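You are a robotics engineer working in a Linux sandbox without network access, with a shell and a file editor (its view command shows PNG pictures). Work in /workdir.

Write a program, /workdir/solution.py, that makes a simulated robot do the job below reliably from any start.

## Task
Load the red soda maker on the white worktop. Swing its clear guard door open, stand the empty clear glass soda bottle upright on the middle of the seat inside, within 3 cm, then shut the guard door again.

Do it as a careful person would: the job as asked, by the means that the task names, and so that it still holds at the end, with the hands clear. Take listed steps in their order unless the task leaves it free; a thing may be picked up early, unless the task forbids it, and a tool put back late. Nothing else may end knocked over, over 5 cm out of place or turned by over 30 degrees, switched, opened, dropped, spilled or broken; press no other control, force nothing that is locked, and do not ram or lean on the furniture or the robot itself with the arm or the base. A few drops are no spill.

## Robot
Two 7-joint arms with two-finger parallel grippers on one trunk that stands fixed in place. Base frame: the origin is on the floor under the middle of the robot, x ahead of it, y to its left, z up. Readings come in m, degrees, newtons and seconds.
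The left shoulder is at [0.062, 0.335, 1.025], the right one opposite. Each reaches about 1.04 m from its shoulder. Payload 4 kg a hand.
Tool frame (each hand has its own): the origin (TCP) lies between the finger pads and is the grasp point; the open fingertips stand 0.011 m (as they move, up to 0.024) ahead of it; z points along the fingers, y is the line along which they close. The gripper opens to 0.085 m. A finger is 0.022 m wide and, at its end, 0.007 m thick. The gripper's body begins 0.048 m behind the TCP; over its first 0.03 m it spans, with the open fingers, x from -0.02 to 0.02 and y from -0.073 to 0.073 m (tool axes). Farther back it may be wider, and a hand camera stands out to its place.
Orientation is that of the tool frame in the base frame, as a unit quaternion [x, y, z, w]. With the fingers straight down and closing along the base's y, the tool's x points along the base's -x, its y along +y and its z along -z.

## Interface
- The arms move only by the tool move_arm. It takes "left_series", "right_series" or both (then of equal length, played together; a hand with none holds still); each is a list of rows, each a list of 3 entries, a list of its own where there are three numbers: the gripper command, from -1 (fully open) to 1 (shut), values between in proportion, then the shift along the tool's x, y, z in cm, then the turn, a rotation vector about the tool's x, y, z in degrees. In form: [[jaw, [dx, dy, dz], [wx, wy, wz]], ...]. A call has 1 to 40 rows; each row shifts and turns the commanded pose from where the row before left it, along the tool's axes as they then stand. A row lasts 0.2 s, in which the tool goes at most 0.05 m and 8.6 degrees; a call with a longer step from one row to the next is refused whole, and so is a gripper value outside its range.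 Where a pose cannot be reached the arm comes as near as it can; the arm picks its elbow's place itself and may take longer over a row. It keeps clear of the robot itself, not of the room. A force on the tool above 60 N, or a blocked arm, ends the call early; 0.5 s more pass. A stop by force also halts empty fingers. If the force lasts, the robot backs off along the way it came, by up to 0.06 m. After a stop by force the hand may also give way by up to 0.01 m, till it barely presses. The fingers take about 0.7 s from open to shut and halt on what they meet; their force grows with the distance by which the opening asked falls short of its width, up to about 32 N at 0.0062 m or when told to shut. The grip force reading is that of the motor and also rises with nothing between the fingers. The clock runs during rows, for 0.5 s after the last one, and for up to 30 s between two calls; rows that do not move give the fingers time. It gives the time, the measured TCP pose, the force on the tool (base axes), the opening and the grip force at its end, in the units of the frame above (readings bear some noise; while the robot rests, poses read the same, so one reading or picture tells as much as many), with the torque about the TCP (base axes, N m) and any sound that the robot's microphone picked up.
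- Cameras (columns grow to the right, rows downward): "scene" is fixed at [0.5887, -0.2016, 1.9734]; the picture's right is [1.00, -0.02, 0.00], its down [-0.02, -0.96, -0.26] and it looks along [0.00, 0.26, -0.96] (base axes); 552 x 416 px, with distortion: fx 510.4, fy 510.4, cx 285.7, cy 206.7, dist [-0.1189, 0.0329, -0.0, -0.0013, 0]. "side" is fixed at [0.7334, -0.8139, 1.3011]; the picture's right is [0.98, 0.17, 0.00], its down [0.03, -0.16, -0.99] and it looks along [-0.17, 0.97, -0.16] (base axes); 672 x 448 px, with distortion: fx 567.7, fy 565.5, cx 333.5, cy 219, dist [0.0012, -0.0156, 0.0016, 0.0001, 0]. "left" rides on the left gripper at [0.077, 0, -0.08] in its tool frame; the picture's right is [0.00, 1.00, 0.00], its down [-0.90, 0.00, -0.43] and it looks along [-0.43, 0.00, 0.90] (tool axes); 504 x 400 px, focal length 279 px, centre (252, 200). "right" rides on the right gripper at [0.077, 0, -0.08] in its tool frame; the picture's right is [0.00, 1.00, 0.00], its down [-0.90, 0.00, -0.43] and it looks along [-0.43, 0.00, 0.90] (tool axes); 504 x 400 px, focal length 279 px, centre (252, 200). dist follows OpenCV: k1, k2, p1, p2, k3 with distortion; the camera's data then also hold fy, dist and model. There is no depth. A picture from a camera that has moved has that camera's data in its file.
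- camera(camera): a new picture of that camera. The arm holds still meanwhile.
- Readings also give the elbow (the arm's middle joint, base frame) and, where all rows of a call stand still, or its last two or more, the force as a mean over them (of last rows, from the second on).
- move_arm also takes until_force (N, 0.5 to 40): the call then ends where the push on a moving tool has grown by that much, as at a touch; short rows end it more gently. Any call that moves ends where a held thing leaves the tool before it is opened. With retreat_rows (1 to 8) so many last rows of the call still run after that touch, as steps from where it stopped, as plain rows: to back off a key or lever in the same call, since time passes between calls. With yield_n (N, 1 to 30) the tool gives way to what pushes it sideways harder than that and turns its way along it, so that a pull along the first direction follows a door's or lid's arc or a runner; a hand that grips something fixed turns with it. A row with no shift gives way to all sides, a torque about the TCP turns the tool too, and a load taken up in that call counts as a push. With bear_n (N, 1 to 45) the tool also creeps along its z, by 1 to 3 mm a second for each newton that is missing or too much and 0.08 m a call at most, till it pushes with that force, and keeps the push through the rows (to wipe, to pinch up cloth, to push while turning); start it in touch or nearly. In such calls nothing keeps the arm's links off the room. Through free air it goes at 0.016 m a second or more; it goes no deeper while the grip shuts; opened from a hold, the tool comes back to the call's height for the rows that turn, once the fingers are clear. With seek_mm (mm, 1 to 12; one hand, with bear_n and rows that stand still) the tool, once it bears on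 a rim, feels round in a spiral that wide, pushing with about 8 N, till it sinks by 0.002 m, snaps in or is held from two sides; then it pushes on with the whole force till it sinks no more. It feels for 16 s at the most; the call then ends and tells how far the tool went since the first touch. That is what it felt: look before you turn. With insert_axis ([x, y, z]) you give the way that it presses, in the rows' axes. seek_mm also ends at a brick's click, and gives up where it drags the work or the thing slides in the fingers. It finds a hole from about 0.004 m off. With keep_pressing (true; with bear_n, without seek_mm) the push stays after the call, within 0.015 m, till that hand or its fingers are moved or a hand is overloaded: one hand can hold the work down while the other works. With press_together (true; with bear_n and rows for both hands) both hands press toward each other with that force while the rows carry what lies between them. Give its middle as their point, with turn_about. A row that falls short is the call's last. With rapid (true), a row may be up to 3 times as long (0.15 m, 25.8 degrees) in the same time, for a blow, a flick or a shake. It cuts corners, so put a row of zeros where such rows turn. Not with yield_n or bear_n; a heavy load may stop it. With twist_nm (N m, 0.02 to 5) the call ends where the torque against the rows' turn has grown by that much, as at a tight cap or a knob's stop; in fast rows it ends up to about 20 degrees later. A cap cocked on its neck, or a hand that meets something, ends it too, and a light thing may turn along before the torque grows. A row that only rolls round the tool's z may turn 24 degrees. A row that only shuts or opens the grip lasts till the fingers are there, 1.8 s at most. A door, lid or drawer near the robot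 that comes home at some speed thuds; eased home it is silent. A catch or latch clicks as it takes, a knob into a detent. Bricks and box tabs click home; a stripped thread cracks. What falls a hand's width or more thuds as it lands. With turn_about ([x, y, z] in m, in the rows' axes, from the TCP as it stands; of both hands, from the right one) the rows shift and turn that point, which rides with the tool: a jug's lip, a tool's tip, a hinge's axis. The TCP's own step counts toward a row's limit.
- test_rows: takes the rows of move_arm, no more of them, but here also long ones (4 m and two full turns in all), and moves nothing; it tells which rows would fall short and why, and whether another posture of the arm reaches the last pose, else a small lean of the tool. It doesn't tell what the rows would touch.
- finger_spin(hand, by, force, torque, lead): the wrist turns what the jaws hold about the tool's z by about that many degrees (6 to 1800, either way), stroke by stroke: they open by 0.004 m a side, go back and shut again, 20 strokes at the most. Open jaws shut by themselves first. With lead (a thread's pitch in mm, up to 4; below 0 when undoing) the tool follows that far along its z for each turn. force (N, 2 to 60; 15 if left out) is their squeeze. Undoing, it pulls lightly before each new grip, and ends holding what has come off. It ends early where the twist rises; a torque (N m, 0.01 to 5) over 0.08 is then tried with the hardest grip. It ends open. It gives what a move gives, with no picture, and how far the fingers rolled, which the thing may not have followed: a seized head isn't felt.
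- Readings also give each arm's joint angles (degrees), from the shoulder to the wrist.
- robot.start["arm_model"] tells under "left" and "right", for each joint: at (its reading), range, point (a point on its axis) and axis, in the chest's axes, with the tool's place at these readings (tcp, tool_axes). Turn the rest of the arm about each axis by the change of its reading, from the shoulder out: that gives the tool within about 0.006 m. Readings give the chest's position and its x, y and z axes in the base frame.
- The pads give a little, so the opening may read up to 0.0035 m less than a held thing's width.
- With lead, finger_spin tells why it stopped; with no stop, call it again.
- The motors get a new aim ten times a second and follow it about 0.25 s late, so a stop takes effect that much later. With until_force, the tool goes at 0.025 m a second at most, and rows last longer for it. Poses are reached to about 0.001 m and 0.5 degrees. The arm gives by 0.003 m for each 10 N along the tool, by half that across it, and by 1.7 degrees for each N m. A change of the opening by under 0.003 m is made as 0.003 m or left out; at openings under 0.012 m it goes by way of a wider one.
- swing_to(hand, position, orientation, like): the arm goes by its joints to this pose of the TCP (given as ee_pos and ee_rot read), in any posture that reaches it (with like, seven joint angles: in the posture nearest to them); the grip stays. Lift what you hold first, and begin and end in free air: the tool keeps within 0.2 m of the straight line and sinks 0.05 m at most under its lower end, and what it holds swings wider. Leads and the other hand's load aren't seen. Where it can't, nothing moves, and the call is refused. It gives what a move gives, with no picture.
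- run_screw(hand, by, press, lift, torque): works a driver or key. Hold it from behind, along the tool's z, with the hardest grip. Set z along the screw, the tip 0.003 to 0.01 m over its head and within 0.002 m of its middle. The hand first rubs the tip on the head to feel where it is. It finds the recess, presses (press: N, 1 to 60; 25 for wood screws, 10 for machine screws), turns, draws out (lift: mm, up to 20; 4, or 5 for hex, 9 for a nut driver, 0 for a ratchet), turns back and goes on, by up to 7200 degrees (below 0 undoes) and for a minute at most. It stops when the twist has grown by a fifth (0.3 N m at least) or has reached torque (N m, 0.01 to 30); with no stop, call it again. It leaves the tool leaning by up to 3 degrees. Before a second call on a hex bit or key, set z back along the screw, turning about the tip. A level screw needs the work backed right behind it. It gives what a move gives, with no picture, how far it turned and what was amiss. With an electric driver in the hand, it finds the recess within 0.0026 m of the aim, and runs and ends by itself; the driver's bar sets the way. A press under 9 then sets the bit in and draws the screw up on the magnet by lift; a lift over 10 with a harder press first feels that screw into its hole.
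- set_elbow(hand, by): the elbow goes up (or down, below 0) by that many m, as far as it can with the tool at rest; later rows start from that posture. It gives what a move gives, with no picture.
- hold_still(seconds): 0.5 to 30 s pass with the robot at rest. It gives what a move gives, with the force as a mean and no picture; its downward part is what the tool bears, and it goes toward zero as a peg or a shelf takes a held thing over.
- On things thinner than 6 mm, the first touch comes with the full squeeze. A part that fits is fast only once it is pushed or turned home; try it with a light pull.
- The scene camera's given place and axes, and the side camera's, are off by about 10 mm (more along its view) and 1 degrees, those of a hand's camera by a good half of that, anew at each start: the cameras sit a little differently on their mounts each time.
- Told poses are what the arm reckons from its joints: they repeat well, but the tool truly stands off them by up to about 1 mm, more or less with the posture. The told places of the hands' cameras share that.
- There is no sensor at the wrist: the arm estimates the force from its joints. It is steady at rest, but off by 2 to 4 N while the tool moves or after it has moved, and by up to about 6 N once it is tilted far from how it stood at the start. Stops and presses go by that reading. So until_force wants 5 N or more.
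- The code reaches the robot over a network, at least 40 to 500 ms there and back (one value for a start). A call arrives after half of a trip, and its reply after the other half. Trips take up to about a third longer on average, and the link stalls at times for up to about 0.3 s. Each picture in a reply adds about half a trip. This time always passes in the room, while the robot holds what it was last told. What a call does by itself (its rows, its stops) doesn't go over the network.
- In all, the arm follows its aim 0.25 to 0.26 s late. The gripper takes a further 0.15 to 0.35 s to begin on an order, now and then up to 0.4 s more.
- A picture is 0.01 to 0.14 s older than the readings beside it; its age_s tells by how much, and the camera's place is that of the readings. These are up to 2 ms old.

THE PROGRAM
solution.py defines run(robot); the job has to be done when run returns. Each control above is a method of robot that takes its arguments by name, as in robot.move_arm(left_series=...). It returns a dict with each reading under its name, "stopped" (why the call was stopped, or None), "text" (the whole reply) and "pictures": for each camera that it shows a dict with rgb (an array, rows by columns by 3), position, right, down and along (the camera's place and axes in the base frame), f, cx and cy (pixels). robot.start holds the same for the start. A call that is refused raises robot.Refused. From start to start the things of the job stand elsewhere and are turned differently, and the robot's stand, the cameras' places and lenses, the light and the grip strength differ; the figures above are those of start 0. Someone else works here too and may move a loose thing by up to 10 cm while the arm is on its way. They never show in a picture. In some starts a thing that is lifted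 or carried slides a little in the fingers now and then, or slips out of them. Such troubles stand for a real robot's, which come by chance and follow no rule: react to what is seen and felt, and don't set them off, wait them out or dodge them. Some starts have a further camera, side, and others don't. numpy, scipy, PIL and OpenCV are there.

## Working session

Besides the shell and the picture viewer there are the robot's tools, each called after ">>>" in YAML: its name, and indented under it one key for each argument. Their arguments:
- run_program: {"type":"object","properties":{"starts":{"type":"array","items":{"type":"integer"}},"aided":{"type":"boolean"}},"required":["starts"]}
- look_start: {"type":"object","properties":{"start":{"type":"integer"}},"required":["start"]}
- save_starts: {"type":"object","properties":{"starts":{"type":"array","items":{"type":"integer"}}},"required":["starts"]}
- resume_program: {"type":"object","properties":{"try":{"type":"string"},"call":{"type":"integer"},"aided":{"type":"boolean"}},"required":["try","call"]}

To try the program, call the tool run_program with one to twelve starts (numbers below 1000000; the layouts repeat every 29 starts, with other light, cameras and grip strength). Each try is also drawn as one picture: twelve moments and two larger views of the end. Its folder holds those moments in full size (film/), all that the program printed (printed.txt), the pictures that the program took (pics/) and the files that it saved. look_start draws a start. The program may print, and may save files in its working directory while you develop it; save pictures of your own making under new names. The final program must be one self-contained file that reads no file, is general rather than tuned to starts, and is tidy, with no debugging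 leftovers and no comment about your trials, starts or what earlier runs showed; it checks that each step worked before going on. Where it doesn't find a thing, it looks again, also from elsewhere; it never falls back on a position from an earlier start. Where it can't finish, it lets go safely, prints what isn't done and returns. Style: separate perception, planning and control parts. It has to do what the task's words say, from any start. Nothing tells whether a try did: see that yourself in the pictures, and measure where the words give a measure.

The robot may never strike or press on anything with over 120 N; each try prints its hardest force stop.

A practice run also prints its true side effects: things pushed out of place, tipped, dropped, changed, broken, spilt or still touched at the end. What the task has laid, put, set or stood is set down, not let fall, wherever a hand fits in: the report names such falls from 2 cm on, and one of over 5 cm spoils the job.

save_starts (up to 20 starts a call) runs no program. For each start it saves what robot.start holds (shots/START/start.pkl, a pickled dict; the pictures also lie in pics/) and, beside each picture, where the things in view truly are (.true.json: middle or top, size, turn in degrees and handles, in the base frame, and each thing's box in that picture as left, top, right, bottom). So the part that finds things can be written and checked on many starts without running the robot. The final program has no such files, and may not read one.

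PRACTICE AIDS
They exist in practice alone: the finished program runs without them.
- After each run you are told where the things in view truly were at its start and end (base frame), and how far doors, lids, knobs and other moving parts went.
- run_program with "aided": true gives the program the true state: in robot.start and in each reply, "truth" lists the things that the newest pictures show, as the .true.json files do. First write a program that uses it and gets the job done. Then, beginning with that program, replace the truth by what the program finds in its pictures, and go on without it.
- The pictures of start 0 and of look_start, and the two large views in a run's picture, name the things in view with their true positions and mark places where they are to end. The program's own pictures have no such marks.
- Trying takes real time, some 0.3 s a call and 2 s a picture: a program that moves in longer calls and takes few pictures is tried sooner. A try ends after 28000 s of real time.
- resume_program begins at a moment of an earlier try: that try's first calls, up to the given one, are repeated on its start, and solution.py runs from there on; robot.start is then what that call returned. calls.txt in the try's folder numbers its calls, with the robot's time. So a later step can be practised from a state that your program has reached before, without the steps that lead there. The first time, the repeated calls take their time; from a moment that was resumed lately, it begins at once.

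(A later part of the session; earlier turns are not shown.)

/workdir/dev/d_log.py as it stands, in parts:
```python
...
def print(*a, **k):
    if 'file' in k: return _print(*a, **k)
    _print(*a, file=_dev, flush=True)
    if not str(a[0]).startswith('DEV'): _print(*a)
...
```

>>> run_program:
  starts: [236,237,239,240,241,242,243,244,245,246,247,249]

```text
start 236: the program ran to its end; ended at 240 s after 136 calls; force stops 0; side effects: none; picture: runs/027_start236/film.png
truly, at the start (base frame, m): soda maker guard door middle [0.833, -0.007, 1.16], turned to 0.0 degrees (shut 0.0, open 110.0); soda bottle middle [0.552, -0.098, 1.035], turned -18.0 degrees; soda maker cabin top [0.915, 0.0, 0.93], turned -90.0 degrees; spotted white wine glass middle [0.625, 0.267, 1.007], turned 143.0 degrees; spotted red wine glass middle [0.625, 0.397, 1.017], turned 15.0 degrees
truly, at the end (base frame, m): soda maker guard door middle [0.833, -0.007, 1.16], turned to 0.0 degrees (shut 0.0, open 110.0); soda bottle middle [0.904, -0.005, 1.055], turned 12.0 degrees
truly, parts that move: soda maker guard door turns from 0 (shut) to 110 (open) degrees: 0 at the start, 0 to 105.9 on the way, 0 at the end; soda maker gas key slides from 0 (shut) to 3 (open) mm: -0 at the start, -0 to -0 on the way, -0 at the end; soda maker clamp lever turns from 0 (shut) to 85 (open) degrees: 0 at the start, 0 to 0 on the way, 0 at the end; polishing mop turns from 0 (shut) to 360 (open) degrees: 0 at the start, 0 to 0 on the way, 0 at the end; glass polisher power switch turns from 0 (shut) to 70 (open) degrees: 0 at the start, 0 to 0 on the way, 0 at the end; soda maker head slides from 0 (shut) to 179 (open) mm: 0 at the start, 0 to 0 on the way, 0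 at the end; gas cylinder valve turns from 0 (shut) to 90 (open) degrees: 0 at the start, 0 to 0 on the way, 0 at the end

start 237: the program ran to its end; ended at 266 s after 133 calls; force stops 0; side effects: none; picture: runs/027_start237/film.png
truly, at the start (base frame, m): soda maker guard door middle [0.833, -0.007, 1.16], turned to 0.0 degrees (shut 0.0, open 110.0); soda bottle middle [0.729, -0.221, 1.035], turned 95.0 degrees; soda maker cabin top [0.915, 0.0, 0.93], turned -90.0 degrees; spotted red wine glass middle [0.625, 0.179, 1.017], turned 15.0 degrees; spotted white wine glass middle [0.625, 0.049, 1.007], turned 143.0 degrees
truly, at the end (base frame, m): soda maker guard door middle [0.833, -0.007, 1.16], turned to 0.0 degrees (shut 0.0, open 110.0); soda bottle middle [0.904, -0.004, 1.055], turned 95.0 degrees
truly, parts that move: soda maker guard door turns from 0 (shut) to 110 (open) degrees: 0 at the start, 0 to 105.4 on the way, 0 at the end; soda maker gas key slides from 0 (shut) to 3 (open) mm: -0 at the start, -0 to -0 on the way, -0 at the end; soda maker clamp lever turns from 0 (shut) to 85 (open) degrees: 0 at the start, 0 to 0 on the way, 0 at the end; polishing mop turns from 0 (shut) to 360 (open) degrees: 0 at the start, 0 to 0 on the way, 0 at the end; glass polisher power switch turns from 0 (shut) to 70 (open) degrees: 0 at the start, 0 to 0 on the way, 0 at the end; soda maker head slides from 0 (shut) to 179 (open) mm: 0 at the start, 0 to 0 on the way, 0 at the end; gas cylinder valve turns from 0 (shut) to 90 (open) degrees: 0 at the start, 0 to 0 on the way, 0 at the end; tap spout turns from 0 (shut) to 60 (open) degrees: 0 at the start, 0 to 0 on the way, 0 at the end

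start 239: the program ran to its end; ended at 271 s after 132 calls; force stops 0; side effects: none; picture: runs/027_start239/film.png
truly, at the start (base frame, m): soda maker guard door middle [0.883, -0.057, 1.16], turned to 0.0 degrees (shut 0.0, open 110.0); soda bottle middle [0.649, -0.184, 1.035], turned 164.0 degrees; soda maker cabin top [0.965, -0.05, 0.93], turned -90.0 degrees; spotted red wine glass middle [0.675, 0.195, 1.017], turned 15.0 degrees; spotted white wine glass middle [0.675, 0.065, 1.007], turned 143.0 degrees
truly, at the end (base frame, m): soda maker guard door middle [0.883, -0.057, 1.16], turned to 0.0 degrees (shut 0.0, open 110.0); soda bottle middle [0.954, -0.053, 1.055], turned 165.0 degrees
truly, parts that move: soda maker guard door turns from 0 (shut) to 110 (open) degrees: 0 at the start, 0 to 107.7 on the way, 0 at the end; soda maker gas key slides from 0 (shut) to 3 (open) mm: -0 at the start, -0 to -0 on the way, -0 at the end; soda maker clamp lever turns from 0 (shut) to 85 (open) degrees: 0 at the start, 0 to 0 on the way, 0 at the end; soda maker head slides from 0 (shut) to 179 (open) mm: 0 at the start, 0 to 0 on the way, 0 at the end; polishing mop turns from 0 (shut) to 360 (open) degrees: 0 at the start, 0 to 0 on the way, 0 at the end; gas cylinder valve turns from 0 (shut) to 90 (open) degrees: 0 at the start, 0 to 0 on the way, 0 at the end; glass polisher power switch turns from 0 (shut) to 70 (open) degrees: 0 at the start, 0 to 0 on the way, 0 at the end

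start 240: the program ran to its end; ended at 359 s after 177 calls; force stops 0; side effects: none; picture: runs/027_start240/film.png
truly, at the start (base frame, m): soda maker guard door middle [0.833, -0.007, 1.16], turned to 0.0 degrees (shut 0.0, open 110.0); soda bottle middle [0.685, -0.067, 1.035], turned -165.0 degrees; soda maker cabin top [0.915, 0.0, 0.93], turned -90.0 degrees; spotted white wine glass middle [0.69, 0.22, 1.007], turned 143.0 degrees
truly, at the end (base frame, m): soda maker guard door middle [0.833, -0.007, 1.16], turned to 0.0 degrees (shut 0.0, open 110.0); soda bottle middle [0.903, -0.003, 1.055], turned -180.0 degrees
truly, parts that move: soda maker guard door turns from 0 (shut) to 110 (open) degrees: 0 at the start, 0 to 105.9 on the way, 0 at the end; soda maker gas key slides from 0 (shut) to 3 (open) mm: -0 at the start, -0 to -0 on the way, -0 at the end; soda maker clamp lever turns from 0 (shut) to 85 (open) degrees: 0 at the start, 0 to 0 on the way, 0 at the end; soda maker head slides from 0 (shut) to 179 (open) mm: 0 at the start, 0 to 0 on the way, 0 at the end; gas cylinder valve turns from 0 (shut) to 90 (open) degrees: 0 at the start, 0 to 0 on the way, 0 at the end; polishing mop turns from 0 (shut) to 360 (open) degrees: 0 at the start, 0 to 0 on the way, 0 at the end; glass polisher power switch turns from 0 (shut) to 70 (open) degrees: 0 at the start, 0 to 0 on the way, 0 at the end

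start 241: the program ran to its end; ended at 255 s after 132 calls; force stops 0; side effects: none; picture: runs/027_start241/film.png
truly, at the start (base frame, m): soda maker guard door middle [0.883, -0.007, 1.16], turned to 0.0 degrees (shut 0.0, open 110.0); soda bottle middle [0.566, 0.05, 1.035], turned -166.0 degrees; soda maker cabin top [0.965, 0.0, 0.93], turned -90.0 degrees; spotted white wine glass middle [0.675, 0.178, 1.007], turned 143.0 degrees; spotted red wine glass middle [0.675, 0.308, 1.017], turned 15.0 degrees
truly, at the end (base frame, m): soda maker guard door middle [0.883, -0.007, 1.16], turned to 0.0 degrees (shut 0.0, open 110.0); soda bottle middle [0.953, -0.001, 1.055], turned -166.0 degrees
truly, parts that move: soda maker guard door turns from 0 (shut) to 110 (open) degrees: 0 at the start, 0 to 106.1 on the way, 0 at the end; soda maker gas key slides from 0 (shut) to 3 (open) mm: -0 at the start, -0 to -0 on the way, -0 at the end; soda maker clamp lever turns from 0 (shut) to 85 (open) degrees: 0 at the start, 0 to 0 on the way, 0 at the end; polishing mop turns from 0 (shut) to 360 (open) degrees: 0 at the start, 0 to 0 on the way, 0 at the end; soda maker head slides from 0 (shut) to 179 (open) mm: 0 at the start, 0 to 0 on the way, 0 at the end; gas cylinder valve turns from 0 (shut) to 90 (open) degrees: 0 at the start, 0 to 0 on the way, 0 at the end; glass polisher power switch turns from 0 (shut) to 70 (open) degrees: 0 at the start, 0 to 0 on the way, 0 at the end

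start 242: the program ran to its end; ended at 236 s after 129 calls; force stops 0; side effects: none; picture: runs/027_start242/film.png
truly, at the start (base frame, m): soda maker guard door middle [0.883, 0.043, 1.16], turned to 0.0 degrees (shut 0.0, open 110.0); soda bottle middle [0.728, -0.193, 1.035], turned -5.0 degrees; soda maker cabin top [0.965, 0.05, 0.93], turned -90.0 degrees; spotted white wine glass middle [0.675, 0.212, 1.007], turned 143.0 degrees; spotted red wine glass middle [0.675, 0.342, 1.017], turned 15.0 degrees
truly, at the end (base frame, m): soda maker guard door middle [0.883, 0.043, 1.16], turned to 0.0 degrees (shut 0.0, open 110.0); soda bottle middle [0.946, 0.055, 1.055], turned 27.0 degrees
truly, parts that move: soda maker guard door turns from 0 (shut) to 110 (open) degrees: 0 at the start, 0 to 105.4 on the way, 0 at the end; soda maker gas key slides from 0 (shut) to 3 (open) mm: -0 at the start, -0 to -0 on the way, -0 at the end; soda maker clamp lever turns from 0 (shut) to 85 (open) degrees: 0 at the start, 0 to 0 on the way, 0 at the end; polishing mop turns from 0 (shut) to 360 (open) degrees: 0 at the start, 0 to 0 on the way, 0 at the end; soda maker head slides from 0 (shut) to 179 (open) mm: 0 at the start, 0 to 0 on the way, 0 at the end; gas cylinder valve turns from 0 (shut) to 90 (open) degrees: 0 at the start, 0 to 0 on the way, 0 at the end; glass polisher power switch turns from 0 (shut) to 70 (open) degrees: 0 at the start, 0 to 0 on the way, 0 at the end; tap spout turns from 0 (shut) to 60 (open) degrees: 0 at the start, 0 to 0 on the way, 0 at the end

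start 243: the program ran to its end; ended at 235 s after 129 calls; force stops 0; side effects: none; picture: runs/027_start243/film.png
truly, at the start (base frame, m): soda maker guard door middle [0.883, 0.043, 1.16], turned to 0.0 degrees (shut 0.0, open 110.0); soda bottle middle [0.675, -0.045, 1.035], turned -169.0 degrees; spotted white wine glass middle [0.675, 0.11, 1.007], turned 143.0 degrees; spotted red wine glass middle [0.675, 0.24, 1.017], turned 15.0 degrees
truly, at the end (base frame, m): soda maker guard door middle [0.883, 0.043, 1.16], turned to 0.0 degrees (shut 0.0, open 110.0); soda bottle middle [0.955, 0.047, 1.055], turned -154.0 degrees
truly, parts that move: soda maker guard door turns from 0 (shut) to 110 (open) degrees: 0 at the start, 0 to 105.1 on the way, 0 at the end; soda maker gas key slides from 0 (shut) to 3 (open) mm: -0 at the start, -0 to -0 on the way, -0 at the end; soda maker clamp lever turns from 0 (shut) to 85 (open) degrees: 0 at the start, 0 to 0 on the way, 0 at the end; polishing mop turns from 0 (shut) to 360 (open) degrees: 0 at the start, 0 to 0 on the way, 0 at the end; gas cylinder valve turns from 0 (shut) to 90 (open) degrees: 0 at the start, 0 to 0 on the way, 0 at the end; glass polisher power switch turns from 0 (shut) to 70 (open) degrees: 0 at the start, 0 to 0 on the way, 0 at the end; soda maker head slides from 0 (shut) to 179 (open) mm: 0 at the start, 0 to 0 on the way, 0 at the end

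start 244: the program ran to its end; ended at 259 s after 134 calls; force stops 0; side effects: none; picture: runs/027_start244/film.png
truly, at the start (base frame, m): soda maker guard door middle [0.833, -0.007, 1.16], turned to 0.0 degrees (shut 0.0, open 110.0); soda bottle middle [0.613, -0.107, 1.035], turned 0.0 degrees; soda maker cabin top [0.915, 0.0, 0.93], turned -90.0 degrees; spotted red wine glass middle [0.625, 0.167, 1.017], turned 15.0 degrees; spotted white wine glass middle [0.625, 0.037, 1.007], turned 143.0 degrees
truly, at the end (base frame, m): soda maker guard door middle [0.833, -0.007, 1.16], turned to 0.0 degrees (shut 0.0, open 110.0); soda bottle middle [0.901, 0.0, 1.055], turned -1.0 degrees
truly, parts that move: soda maker guard door turns from 0 (shut) to 110 (open) degrees: 0 at the start, 0 to 106.3 on the way, 0 at the end; soda maker gas key slides from 0 (shut) to 3 (open) mm: -0 at the start, -0 to -0 on the way, -0 at the end; soda maker clamp lever turns from 0 (shut) to 85 (open) degrees: 0 at the start, 0 to 0 on the way, 0 at the end; polishing mop turns from 0 (shut) to 360 (open) degrees: 0 at the start, 0 to 0 on the way, 0 at the end; glass polisher power switch turns from 0 (shut) to 70 (open) degrees: 0 at the start, 0 to 0 on the way, 0 at the end; soda maker head slides from 0 (shut) to 179 (open) mm: 0 at the start, 0 to 0 on the way, 0 at the end; gas cylinder valve turns from 0 (shut) to 90 (open) degrees: 0 at the start, 0 to 0 on the way, 0 at the end

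start 245: the program ran to its end; ended at 307 s after 167 calls; force stops 0; side effects: none; picture: runs/027_start245/film.png
truly, at the start (base frame, m): soda maker guard door middle [0.833, -0.007, 1.16], turned to 0.0 degrees (shut 0.0, open 110.0); soda bottle middle [0.711, -0.269, 1.035], turned -102.0 degrees; soda maker cabin top [0.915, 0.0, 0.93], turned -90.0 degrees; spotted red wine glass middle [0.625, 0.162, 1.017], turned 15.0 degrees; spotted white wine glass middle [0.625, 0.032, 1.007], turned 143.0 degrees
truly, at the end (base frame, m): soda maker guard door middle [0.833, -0.007, 1.16], turned to 0.0 degrees (shut 0.0, open 110.0); soda bottle middle [0.906, -0.002, 1.055], turned -82.0 degrees
truly, parts that move: soda maker guard door turns from 0 (shut) to 110 (open) degrees: 0 at the start, 0 to 105.9 on the way, 0 at the end; soda maker gas key slides from 0 (shut) to 3 (open) mm: -0 at the start, -0 to -0 on the way, -0 at the end; soda maker clamp lever turns from 0 (shut) to 85 (open) degrees: 0 at the start, 0 to 0 on the way, 0 at the end; polishing mop turns from 0 (shut) to 360 (open) degrees: 0 at the start, 0 to 0 on the way, 0 at the end; glass polisher power switch turns from 0 (shut) to 70 (open) degrees: 0 at the start, 0 to 0 on the way, 0 at the end; soda maker head slides from 0 (shut) to 179 (open) mm: 0 at the start, 0 to 0 on the way, 0 at the end; gas cylinder valve turns from 0 (shut) to 90 (open) degrees: 0 at the start, 0 to 0 on the way, 0 at the end; tap spout turns from 0 (shut) to 60 (open) degrees: 0 at the start, 0 to 0 on the way, 0 at the end
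Looking again: the right arm was stopped (stopped in row 5 (right hand): the held thing left the tool; the commanded pose is now the measured one).

start 246: the program ran to its end; ended at 281 s after 134 calls; force stops 0; side effects: none; picture: runs/027_start246/film.png
truly, at the start (base frame, m): soda maker guard door middle [0.833, -0.007, 1.16], turned to 0.0 degrees (shut 0.0, open 110.0); soda bottle middle [0.661, -0.172, 1.035], turned 79.0 degrees; soda maker cabin top [0.915, 0.0, 0.93], turned -90.0 degrees; spotted white wine glass middle [0.625, 0.141, 1.007], turned 143.0 degrees; spotted red wine glass middle [0.625, 0.271, 1.017], turned 15.0 degrees
truly, at the end (base frame, m): soda maker guard door middle [0.833, -0.007, 1.16], turned to 0.0 degrees (shut 0.0, open 110.0); soda bottle middle [0.903, -0.002, 1.055], turned 79.0 degrees
truly, parts that move: soda maker guard door turns from 0 (shut) to 110 (open) degrees: 0 at the start, 0 to 106.8 on the way, 0 at the end; soda maker gas key slides from 0 (shut) to 3 (open) mm: -0 at the start, -0 to -0 on the way, -0 at the end; soda maker clamp lever turns from 0 (shut) to 85 (open) degrees: 0 at the start, 0 to 0 on the way, 0 at the end; polishing mop turns from 0 (shut) to 360 (open) degrees: 0 at the start, 0 to 0 on the way, 0 at the end; glass polisher power switch turns from 0 (shut) to 70 (open) degrees: 0 at the start, 0 to 0 on the way, 0 at the end; soda maker head slides from 0 (shut) to 179 (open) mm: 0 at the start, 0 to 0 on the way, 0 at the end; gas cylinder valve turns from 0 (shut) to 90 (open) degrees: 0 at the start, 0 to 0 on the way, 0 at the end

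start 247: the program ran to its end; ended at 235 s after 130 calls; force stops 0; side effects: none; picture: runs/027_start247/film.png
truly, at the start (base frame, m): soda maker guard door middle [0.883, -0.007, 1.16], turned to 0.0 degrees (shut 0.0, open 110.0); soda bottle middle [0.64, 0.02, 1.035], turned 176.0 degrees; soda maker cabin top [0.965, 0.0, 0.93], turned -90.0 degrees
truly, at the end (base frame, m): soda maker guard door middle [0.883, -0.007, 1.16], turned to 0.0 degrees (shut 0.0, open 110.0); soda bottle middle [0.952, -0.002, 1.055], turned -173.0 degrees
truly, parts that move: soda maker guard door turns from 0 (shut) to 110 (open) degrees: 0 at the start, 0 to 106.7 on the way, 0 at the end; soda maker gas key slides from 0 (shut) to 3 (open) mm: -0 at the start, -0 to -0 on the way, -0 at the end; soda maker clamp lever turns from 0 (shut) to 85 (open) degrees: 0 at the start, 0 to 0 on the way, 0 at the end; polishing mop turns from 0 (shut) to 360 (open) degrees: 0 at the start, 0 to 0 on the way, 0 at the end; soda maker head slides from 0 (shut) to 179 (open) mm: 0 at the start, 0 to 0 on the way, 0 at the end; gas cylinder valve turns from 0 (shut) to 90 (open) degrees: 0 at the start, 0 to 0 on the way, 0 at the end; glass polisher power switch turns from 0 (shut) to 70 (open) degrees: 0 at the start, 0 to 0 on the way, 0 at the end

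start 249: the program ran to its end; ended at 395 s after 182 calls; force stops 0; side effects: none; picture: runs/027_start249/film.png
truly, at the start (base frame, m): soda maker guard door middle [0.833, -0.007, 1.16], turned to 0.0 degrees (shut 0.0, open 110.0); soda bottle middle [0.695, 0.161, 1.035], turned 98.0 degrees; soda maker cabin top [0.915, 0.0, 0.93], turned -90.0 degrees; spotted white wine glass middle [0.582, 0.22, 1.007], turned 143.0 degrees; spotted red wine glass middle [0.582, 0.35, 1.017], turned 15.0 degrees
truly, at the end (base frame, m): soda maker guard door middle [0.833, -0.007, 1.16], turned to 0.0 degrees (shut 0.0, open 110.0); soda bottle middle [0.902, -0.002, 1.055], turned 98.0 degrees; spotted red wine glass middle [0.582, 0.35, 1.017], turned 15.0 degrees
truly, parts that move: soda maker guard door turns from 0 (shut) to 110 (open) degrees: 0 at the start, 0 to 106.4 on the way, 0 at the end; soda maker gas key slides from 0 (shut) to 3 (open) mm: -0 at the start, -0 to -0 on the way, -0 at the end; soda maker clamp lever turns from 0 (shut) to 85 (open) degrees: 0 at the start, 0 to 0 on the way, 0 at the end; soda maker head slides from 0 (shut) to 179 (open) mm: 0 at the start, 0 to 0 on the way, 0 at the end; polishing mop turns from 0 (shut) to 360 (open) degrees: 0 at the start, 0 to 0 on the way, 0 at the end; glass polisher power switch turns from 0 (shut) to 70 (open) degrees: 0 at the start, 0 to 0 on the way, 0 at the end; gas cylinder valve turns from 0 (shut) to 90 (open) degrees: 0 at the start, 0 to 0 on the way, 0 at the end
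```

```bash
cd /workdir && python3 - <<'E'
import math
d={236:((.915,0),(.904,-.005)),237:((.915,0),(.904,-.004)),239:((.965,-.05),(.954,-.053)),240:((.915,0),(.903,-.003)),241:((.965,0),(.953,-.001)),242:((.965,.05),(.946,.055)),243:((.965,.05),(.955,.047)),244:((.915,0),(.901,0)),245:((.915,0),(.906,-.002)),246:((.915,0),(.903,-.002)),247:((.965,0),(.952,-.002)),249:((.915,0),(.902,-.002))}
for k,(a,b) in d.items(): print(k, round(100*math.dist(a,b),2))
E
for s in 236 237 239 240 241 242 243 244 245 246 247 249; do echo "== $s"; cat runs/027_start$s/printed.txt; done
echo; grep -n -i "left the tool" runs/027_start*/calls.txt | cut -c1-250; ls runs/027_start245; sed -n 1,200p runs/027_start245/calls.txt | cut -c1-160 | sed -n 55,125p
```

```text
236 1.21
237 1.17
239 1.14
240 1.24
241 1.2
242 1.96
243 1.04
244 1.4
245 0.92
246 1.22
247 1.32
249 1.32
== 236
== 237
== 239
== 240
== 241
== 242
== 243
== 244
== 245
Looking again: the right arm was stopped (stopped in row 5 (right hand): the held thing left the tool; the commanded pose is now the measured one).
== 246
== 247
== 249

calls.txt
film
film.png
pics
printed.txt
solution.py
55 112.8 s swing_to
56 115.1 s swing_to
57 117.5 s swing_to
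58 120.2 s swing_to
59 122.9 s swing_to
60 125.6 s swing_to
61 125.7 s test_rows
62 125.8 s camera
63 133.8 s swing_to
64 136.4 s swing_to
65 139.0 s swing_to
66 141.5 s swing_to
67 141.7 s test_rows
68 142.8 s move_arm
69 142.9 s camera
70 145.2 s move_arm
71 145.3 s camera
72 148.8 s move_arm
73 148.9 s camera
74 151.3 s move_arm
75 151.4 s camera
76 153.1 s move_arm
77 154.9 s move_arm
78 157.0 s move_arm
79 157.1 s camera
80 159.4 s move_arm
81 161.4 s move_arm
82 163.9 s swing_to
83 166.6 s swing_to
84 169.1 s swing_to
85 171.6 s swing_to
86 171.7 s camera
87 171.9 s camera
88 172.0 s camera
89 175.5 s swing_to
90 177.8 s swing_to
91 180.2 s swing_to
92 180.3 s test_rows
93 180.3 s camera
94 183.0 s swing_to
95 185.3 s swing_to
96 187.7 s swing_to
97 190.4 s swing_to
98 193.1 s swing_to
99 195.7 s swing_to
100 195.8 s test_rows
101 195.9 s camera
102 203.3 s swing_to
103 205.9 s swing_to
104 208.5 s swing_to
105 211.1 s swing_to
106 211.2 s test_rows
107 212.4 s move_arm
108 212.5 s camera
109 214.8 s move_arm
110 214.9 s camera
111 218.4 s move_arm
112 218.5 s camera
113 221.3 s move_arm
114 221.4 s camera
115 223.1 s move_arm
116 223.2 s camera
117 226.6 s move_arm
118 226.7 s camera
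119 230.2 s move_arm
120 230.3 s camera
121 234.2 s move_arm
122 234.3 s camera
123 236.5 s move_arm
124 236.6 s camera
125 238.9 s move_arm
```

View /workdir/runs/027_start242/film.png

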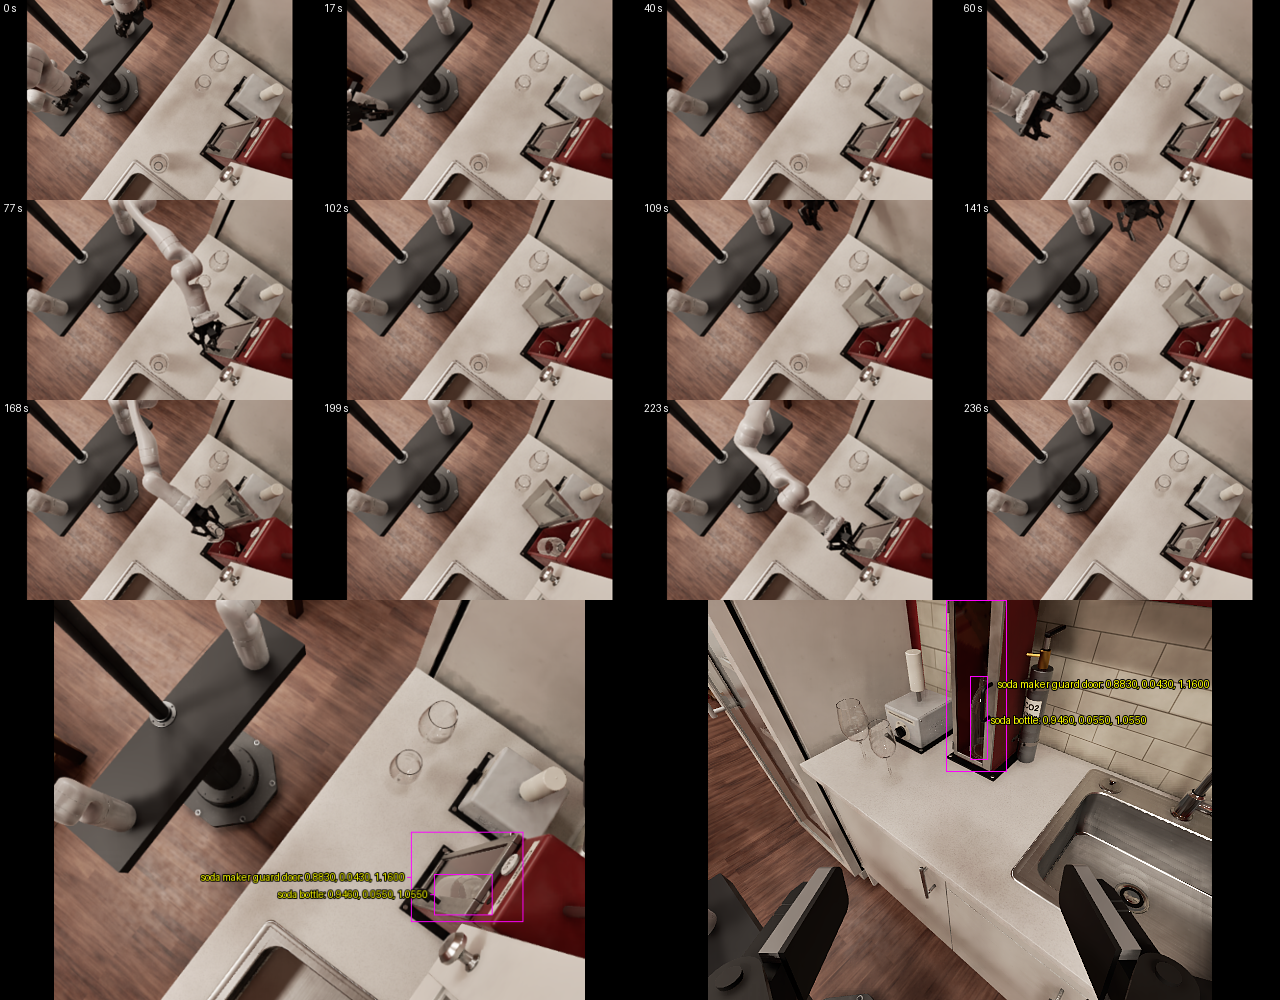

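View /workdir/runs/027_start245/film.png

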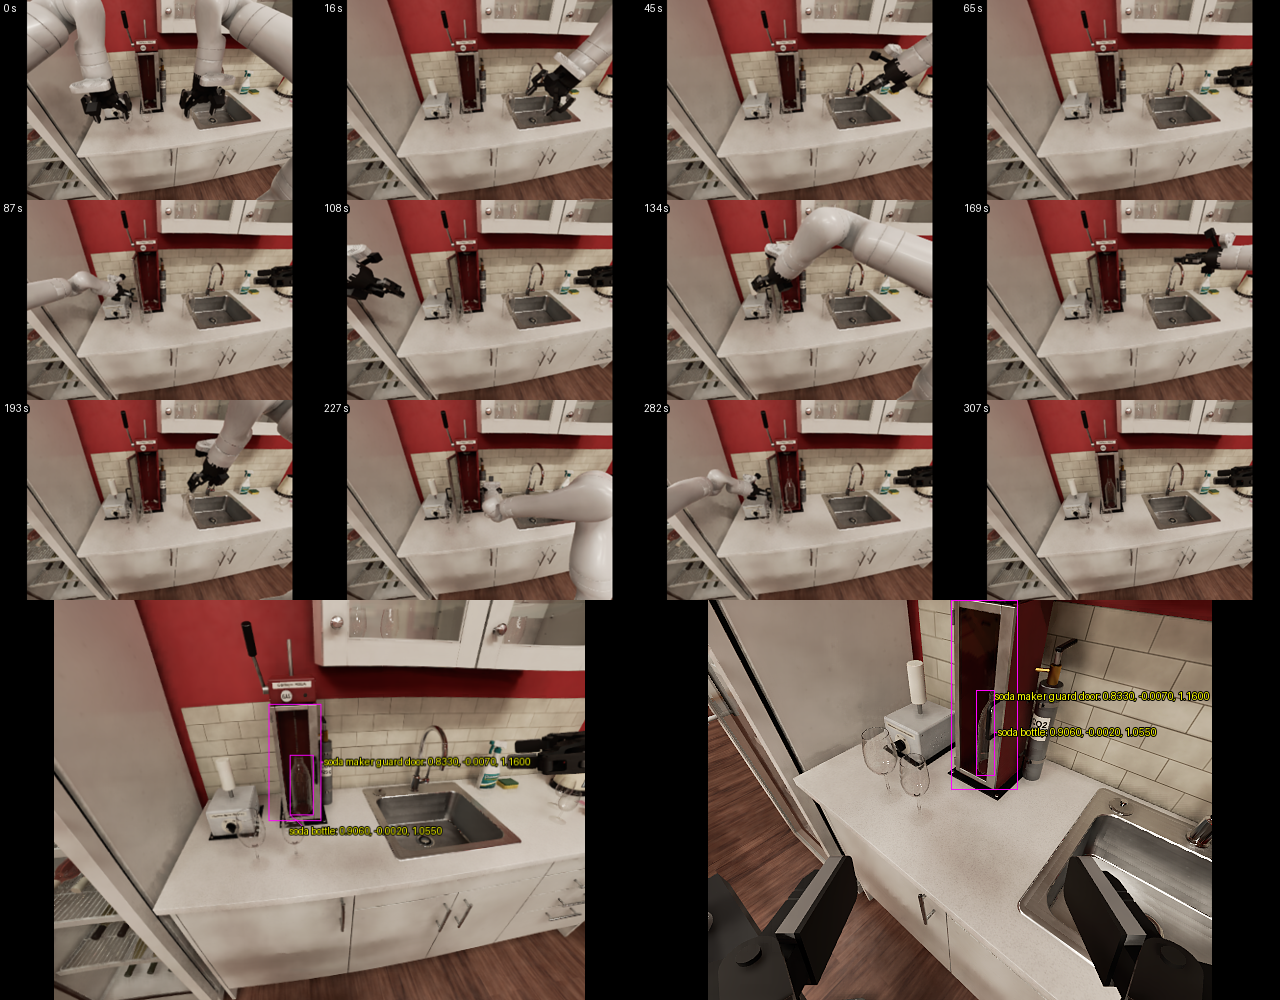

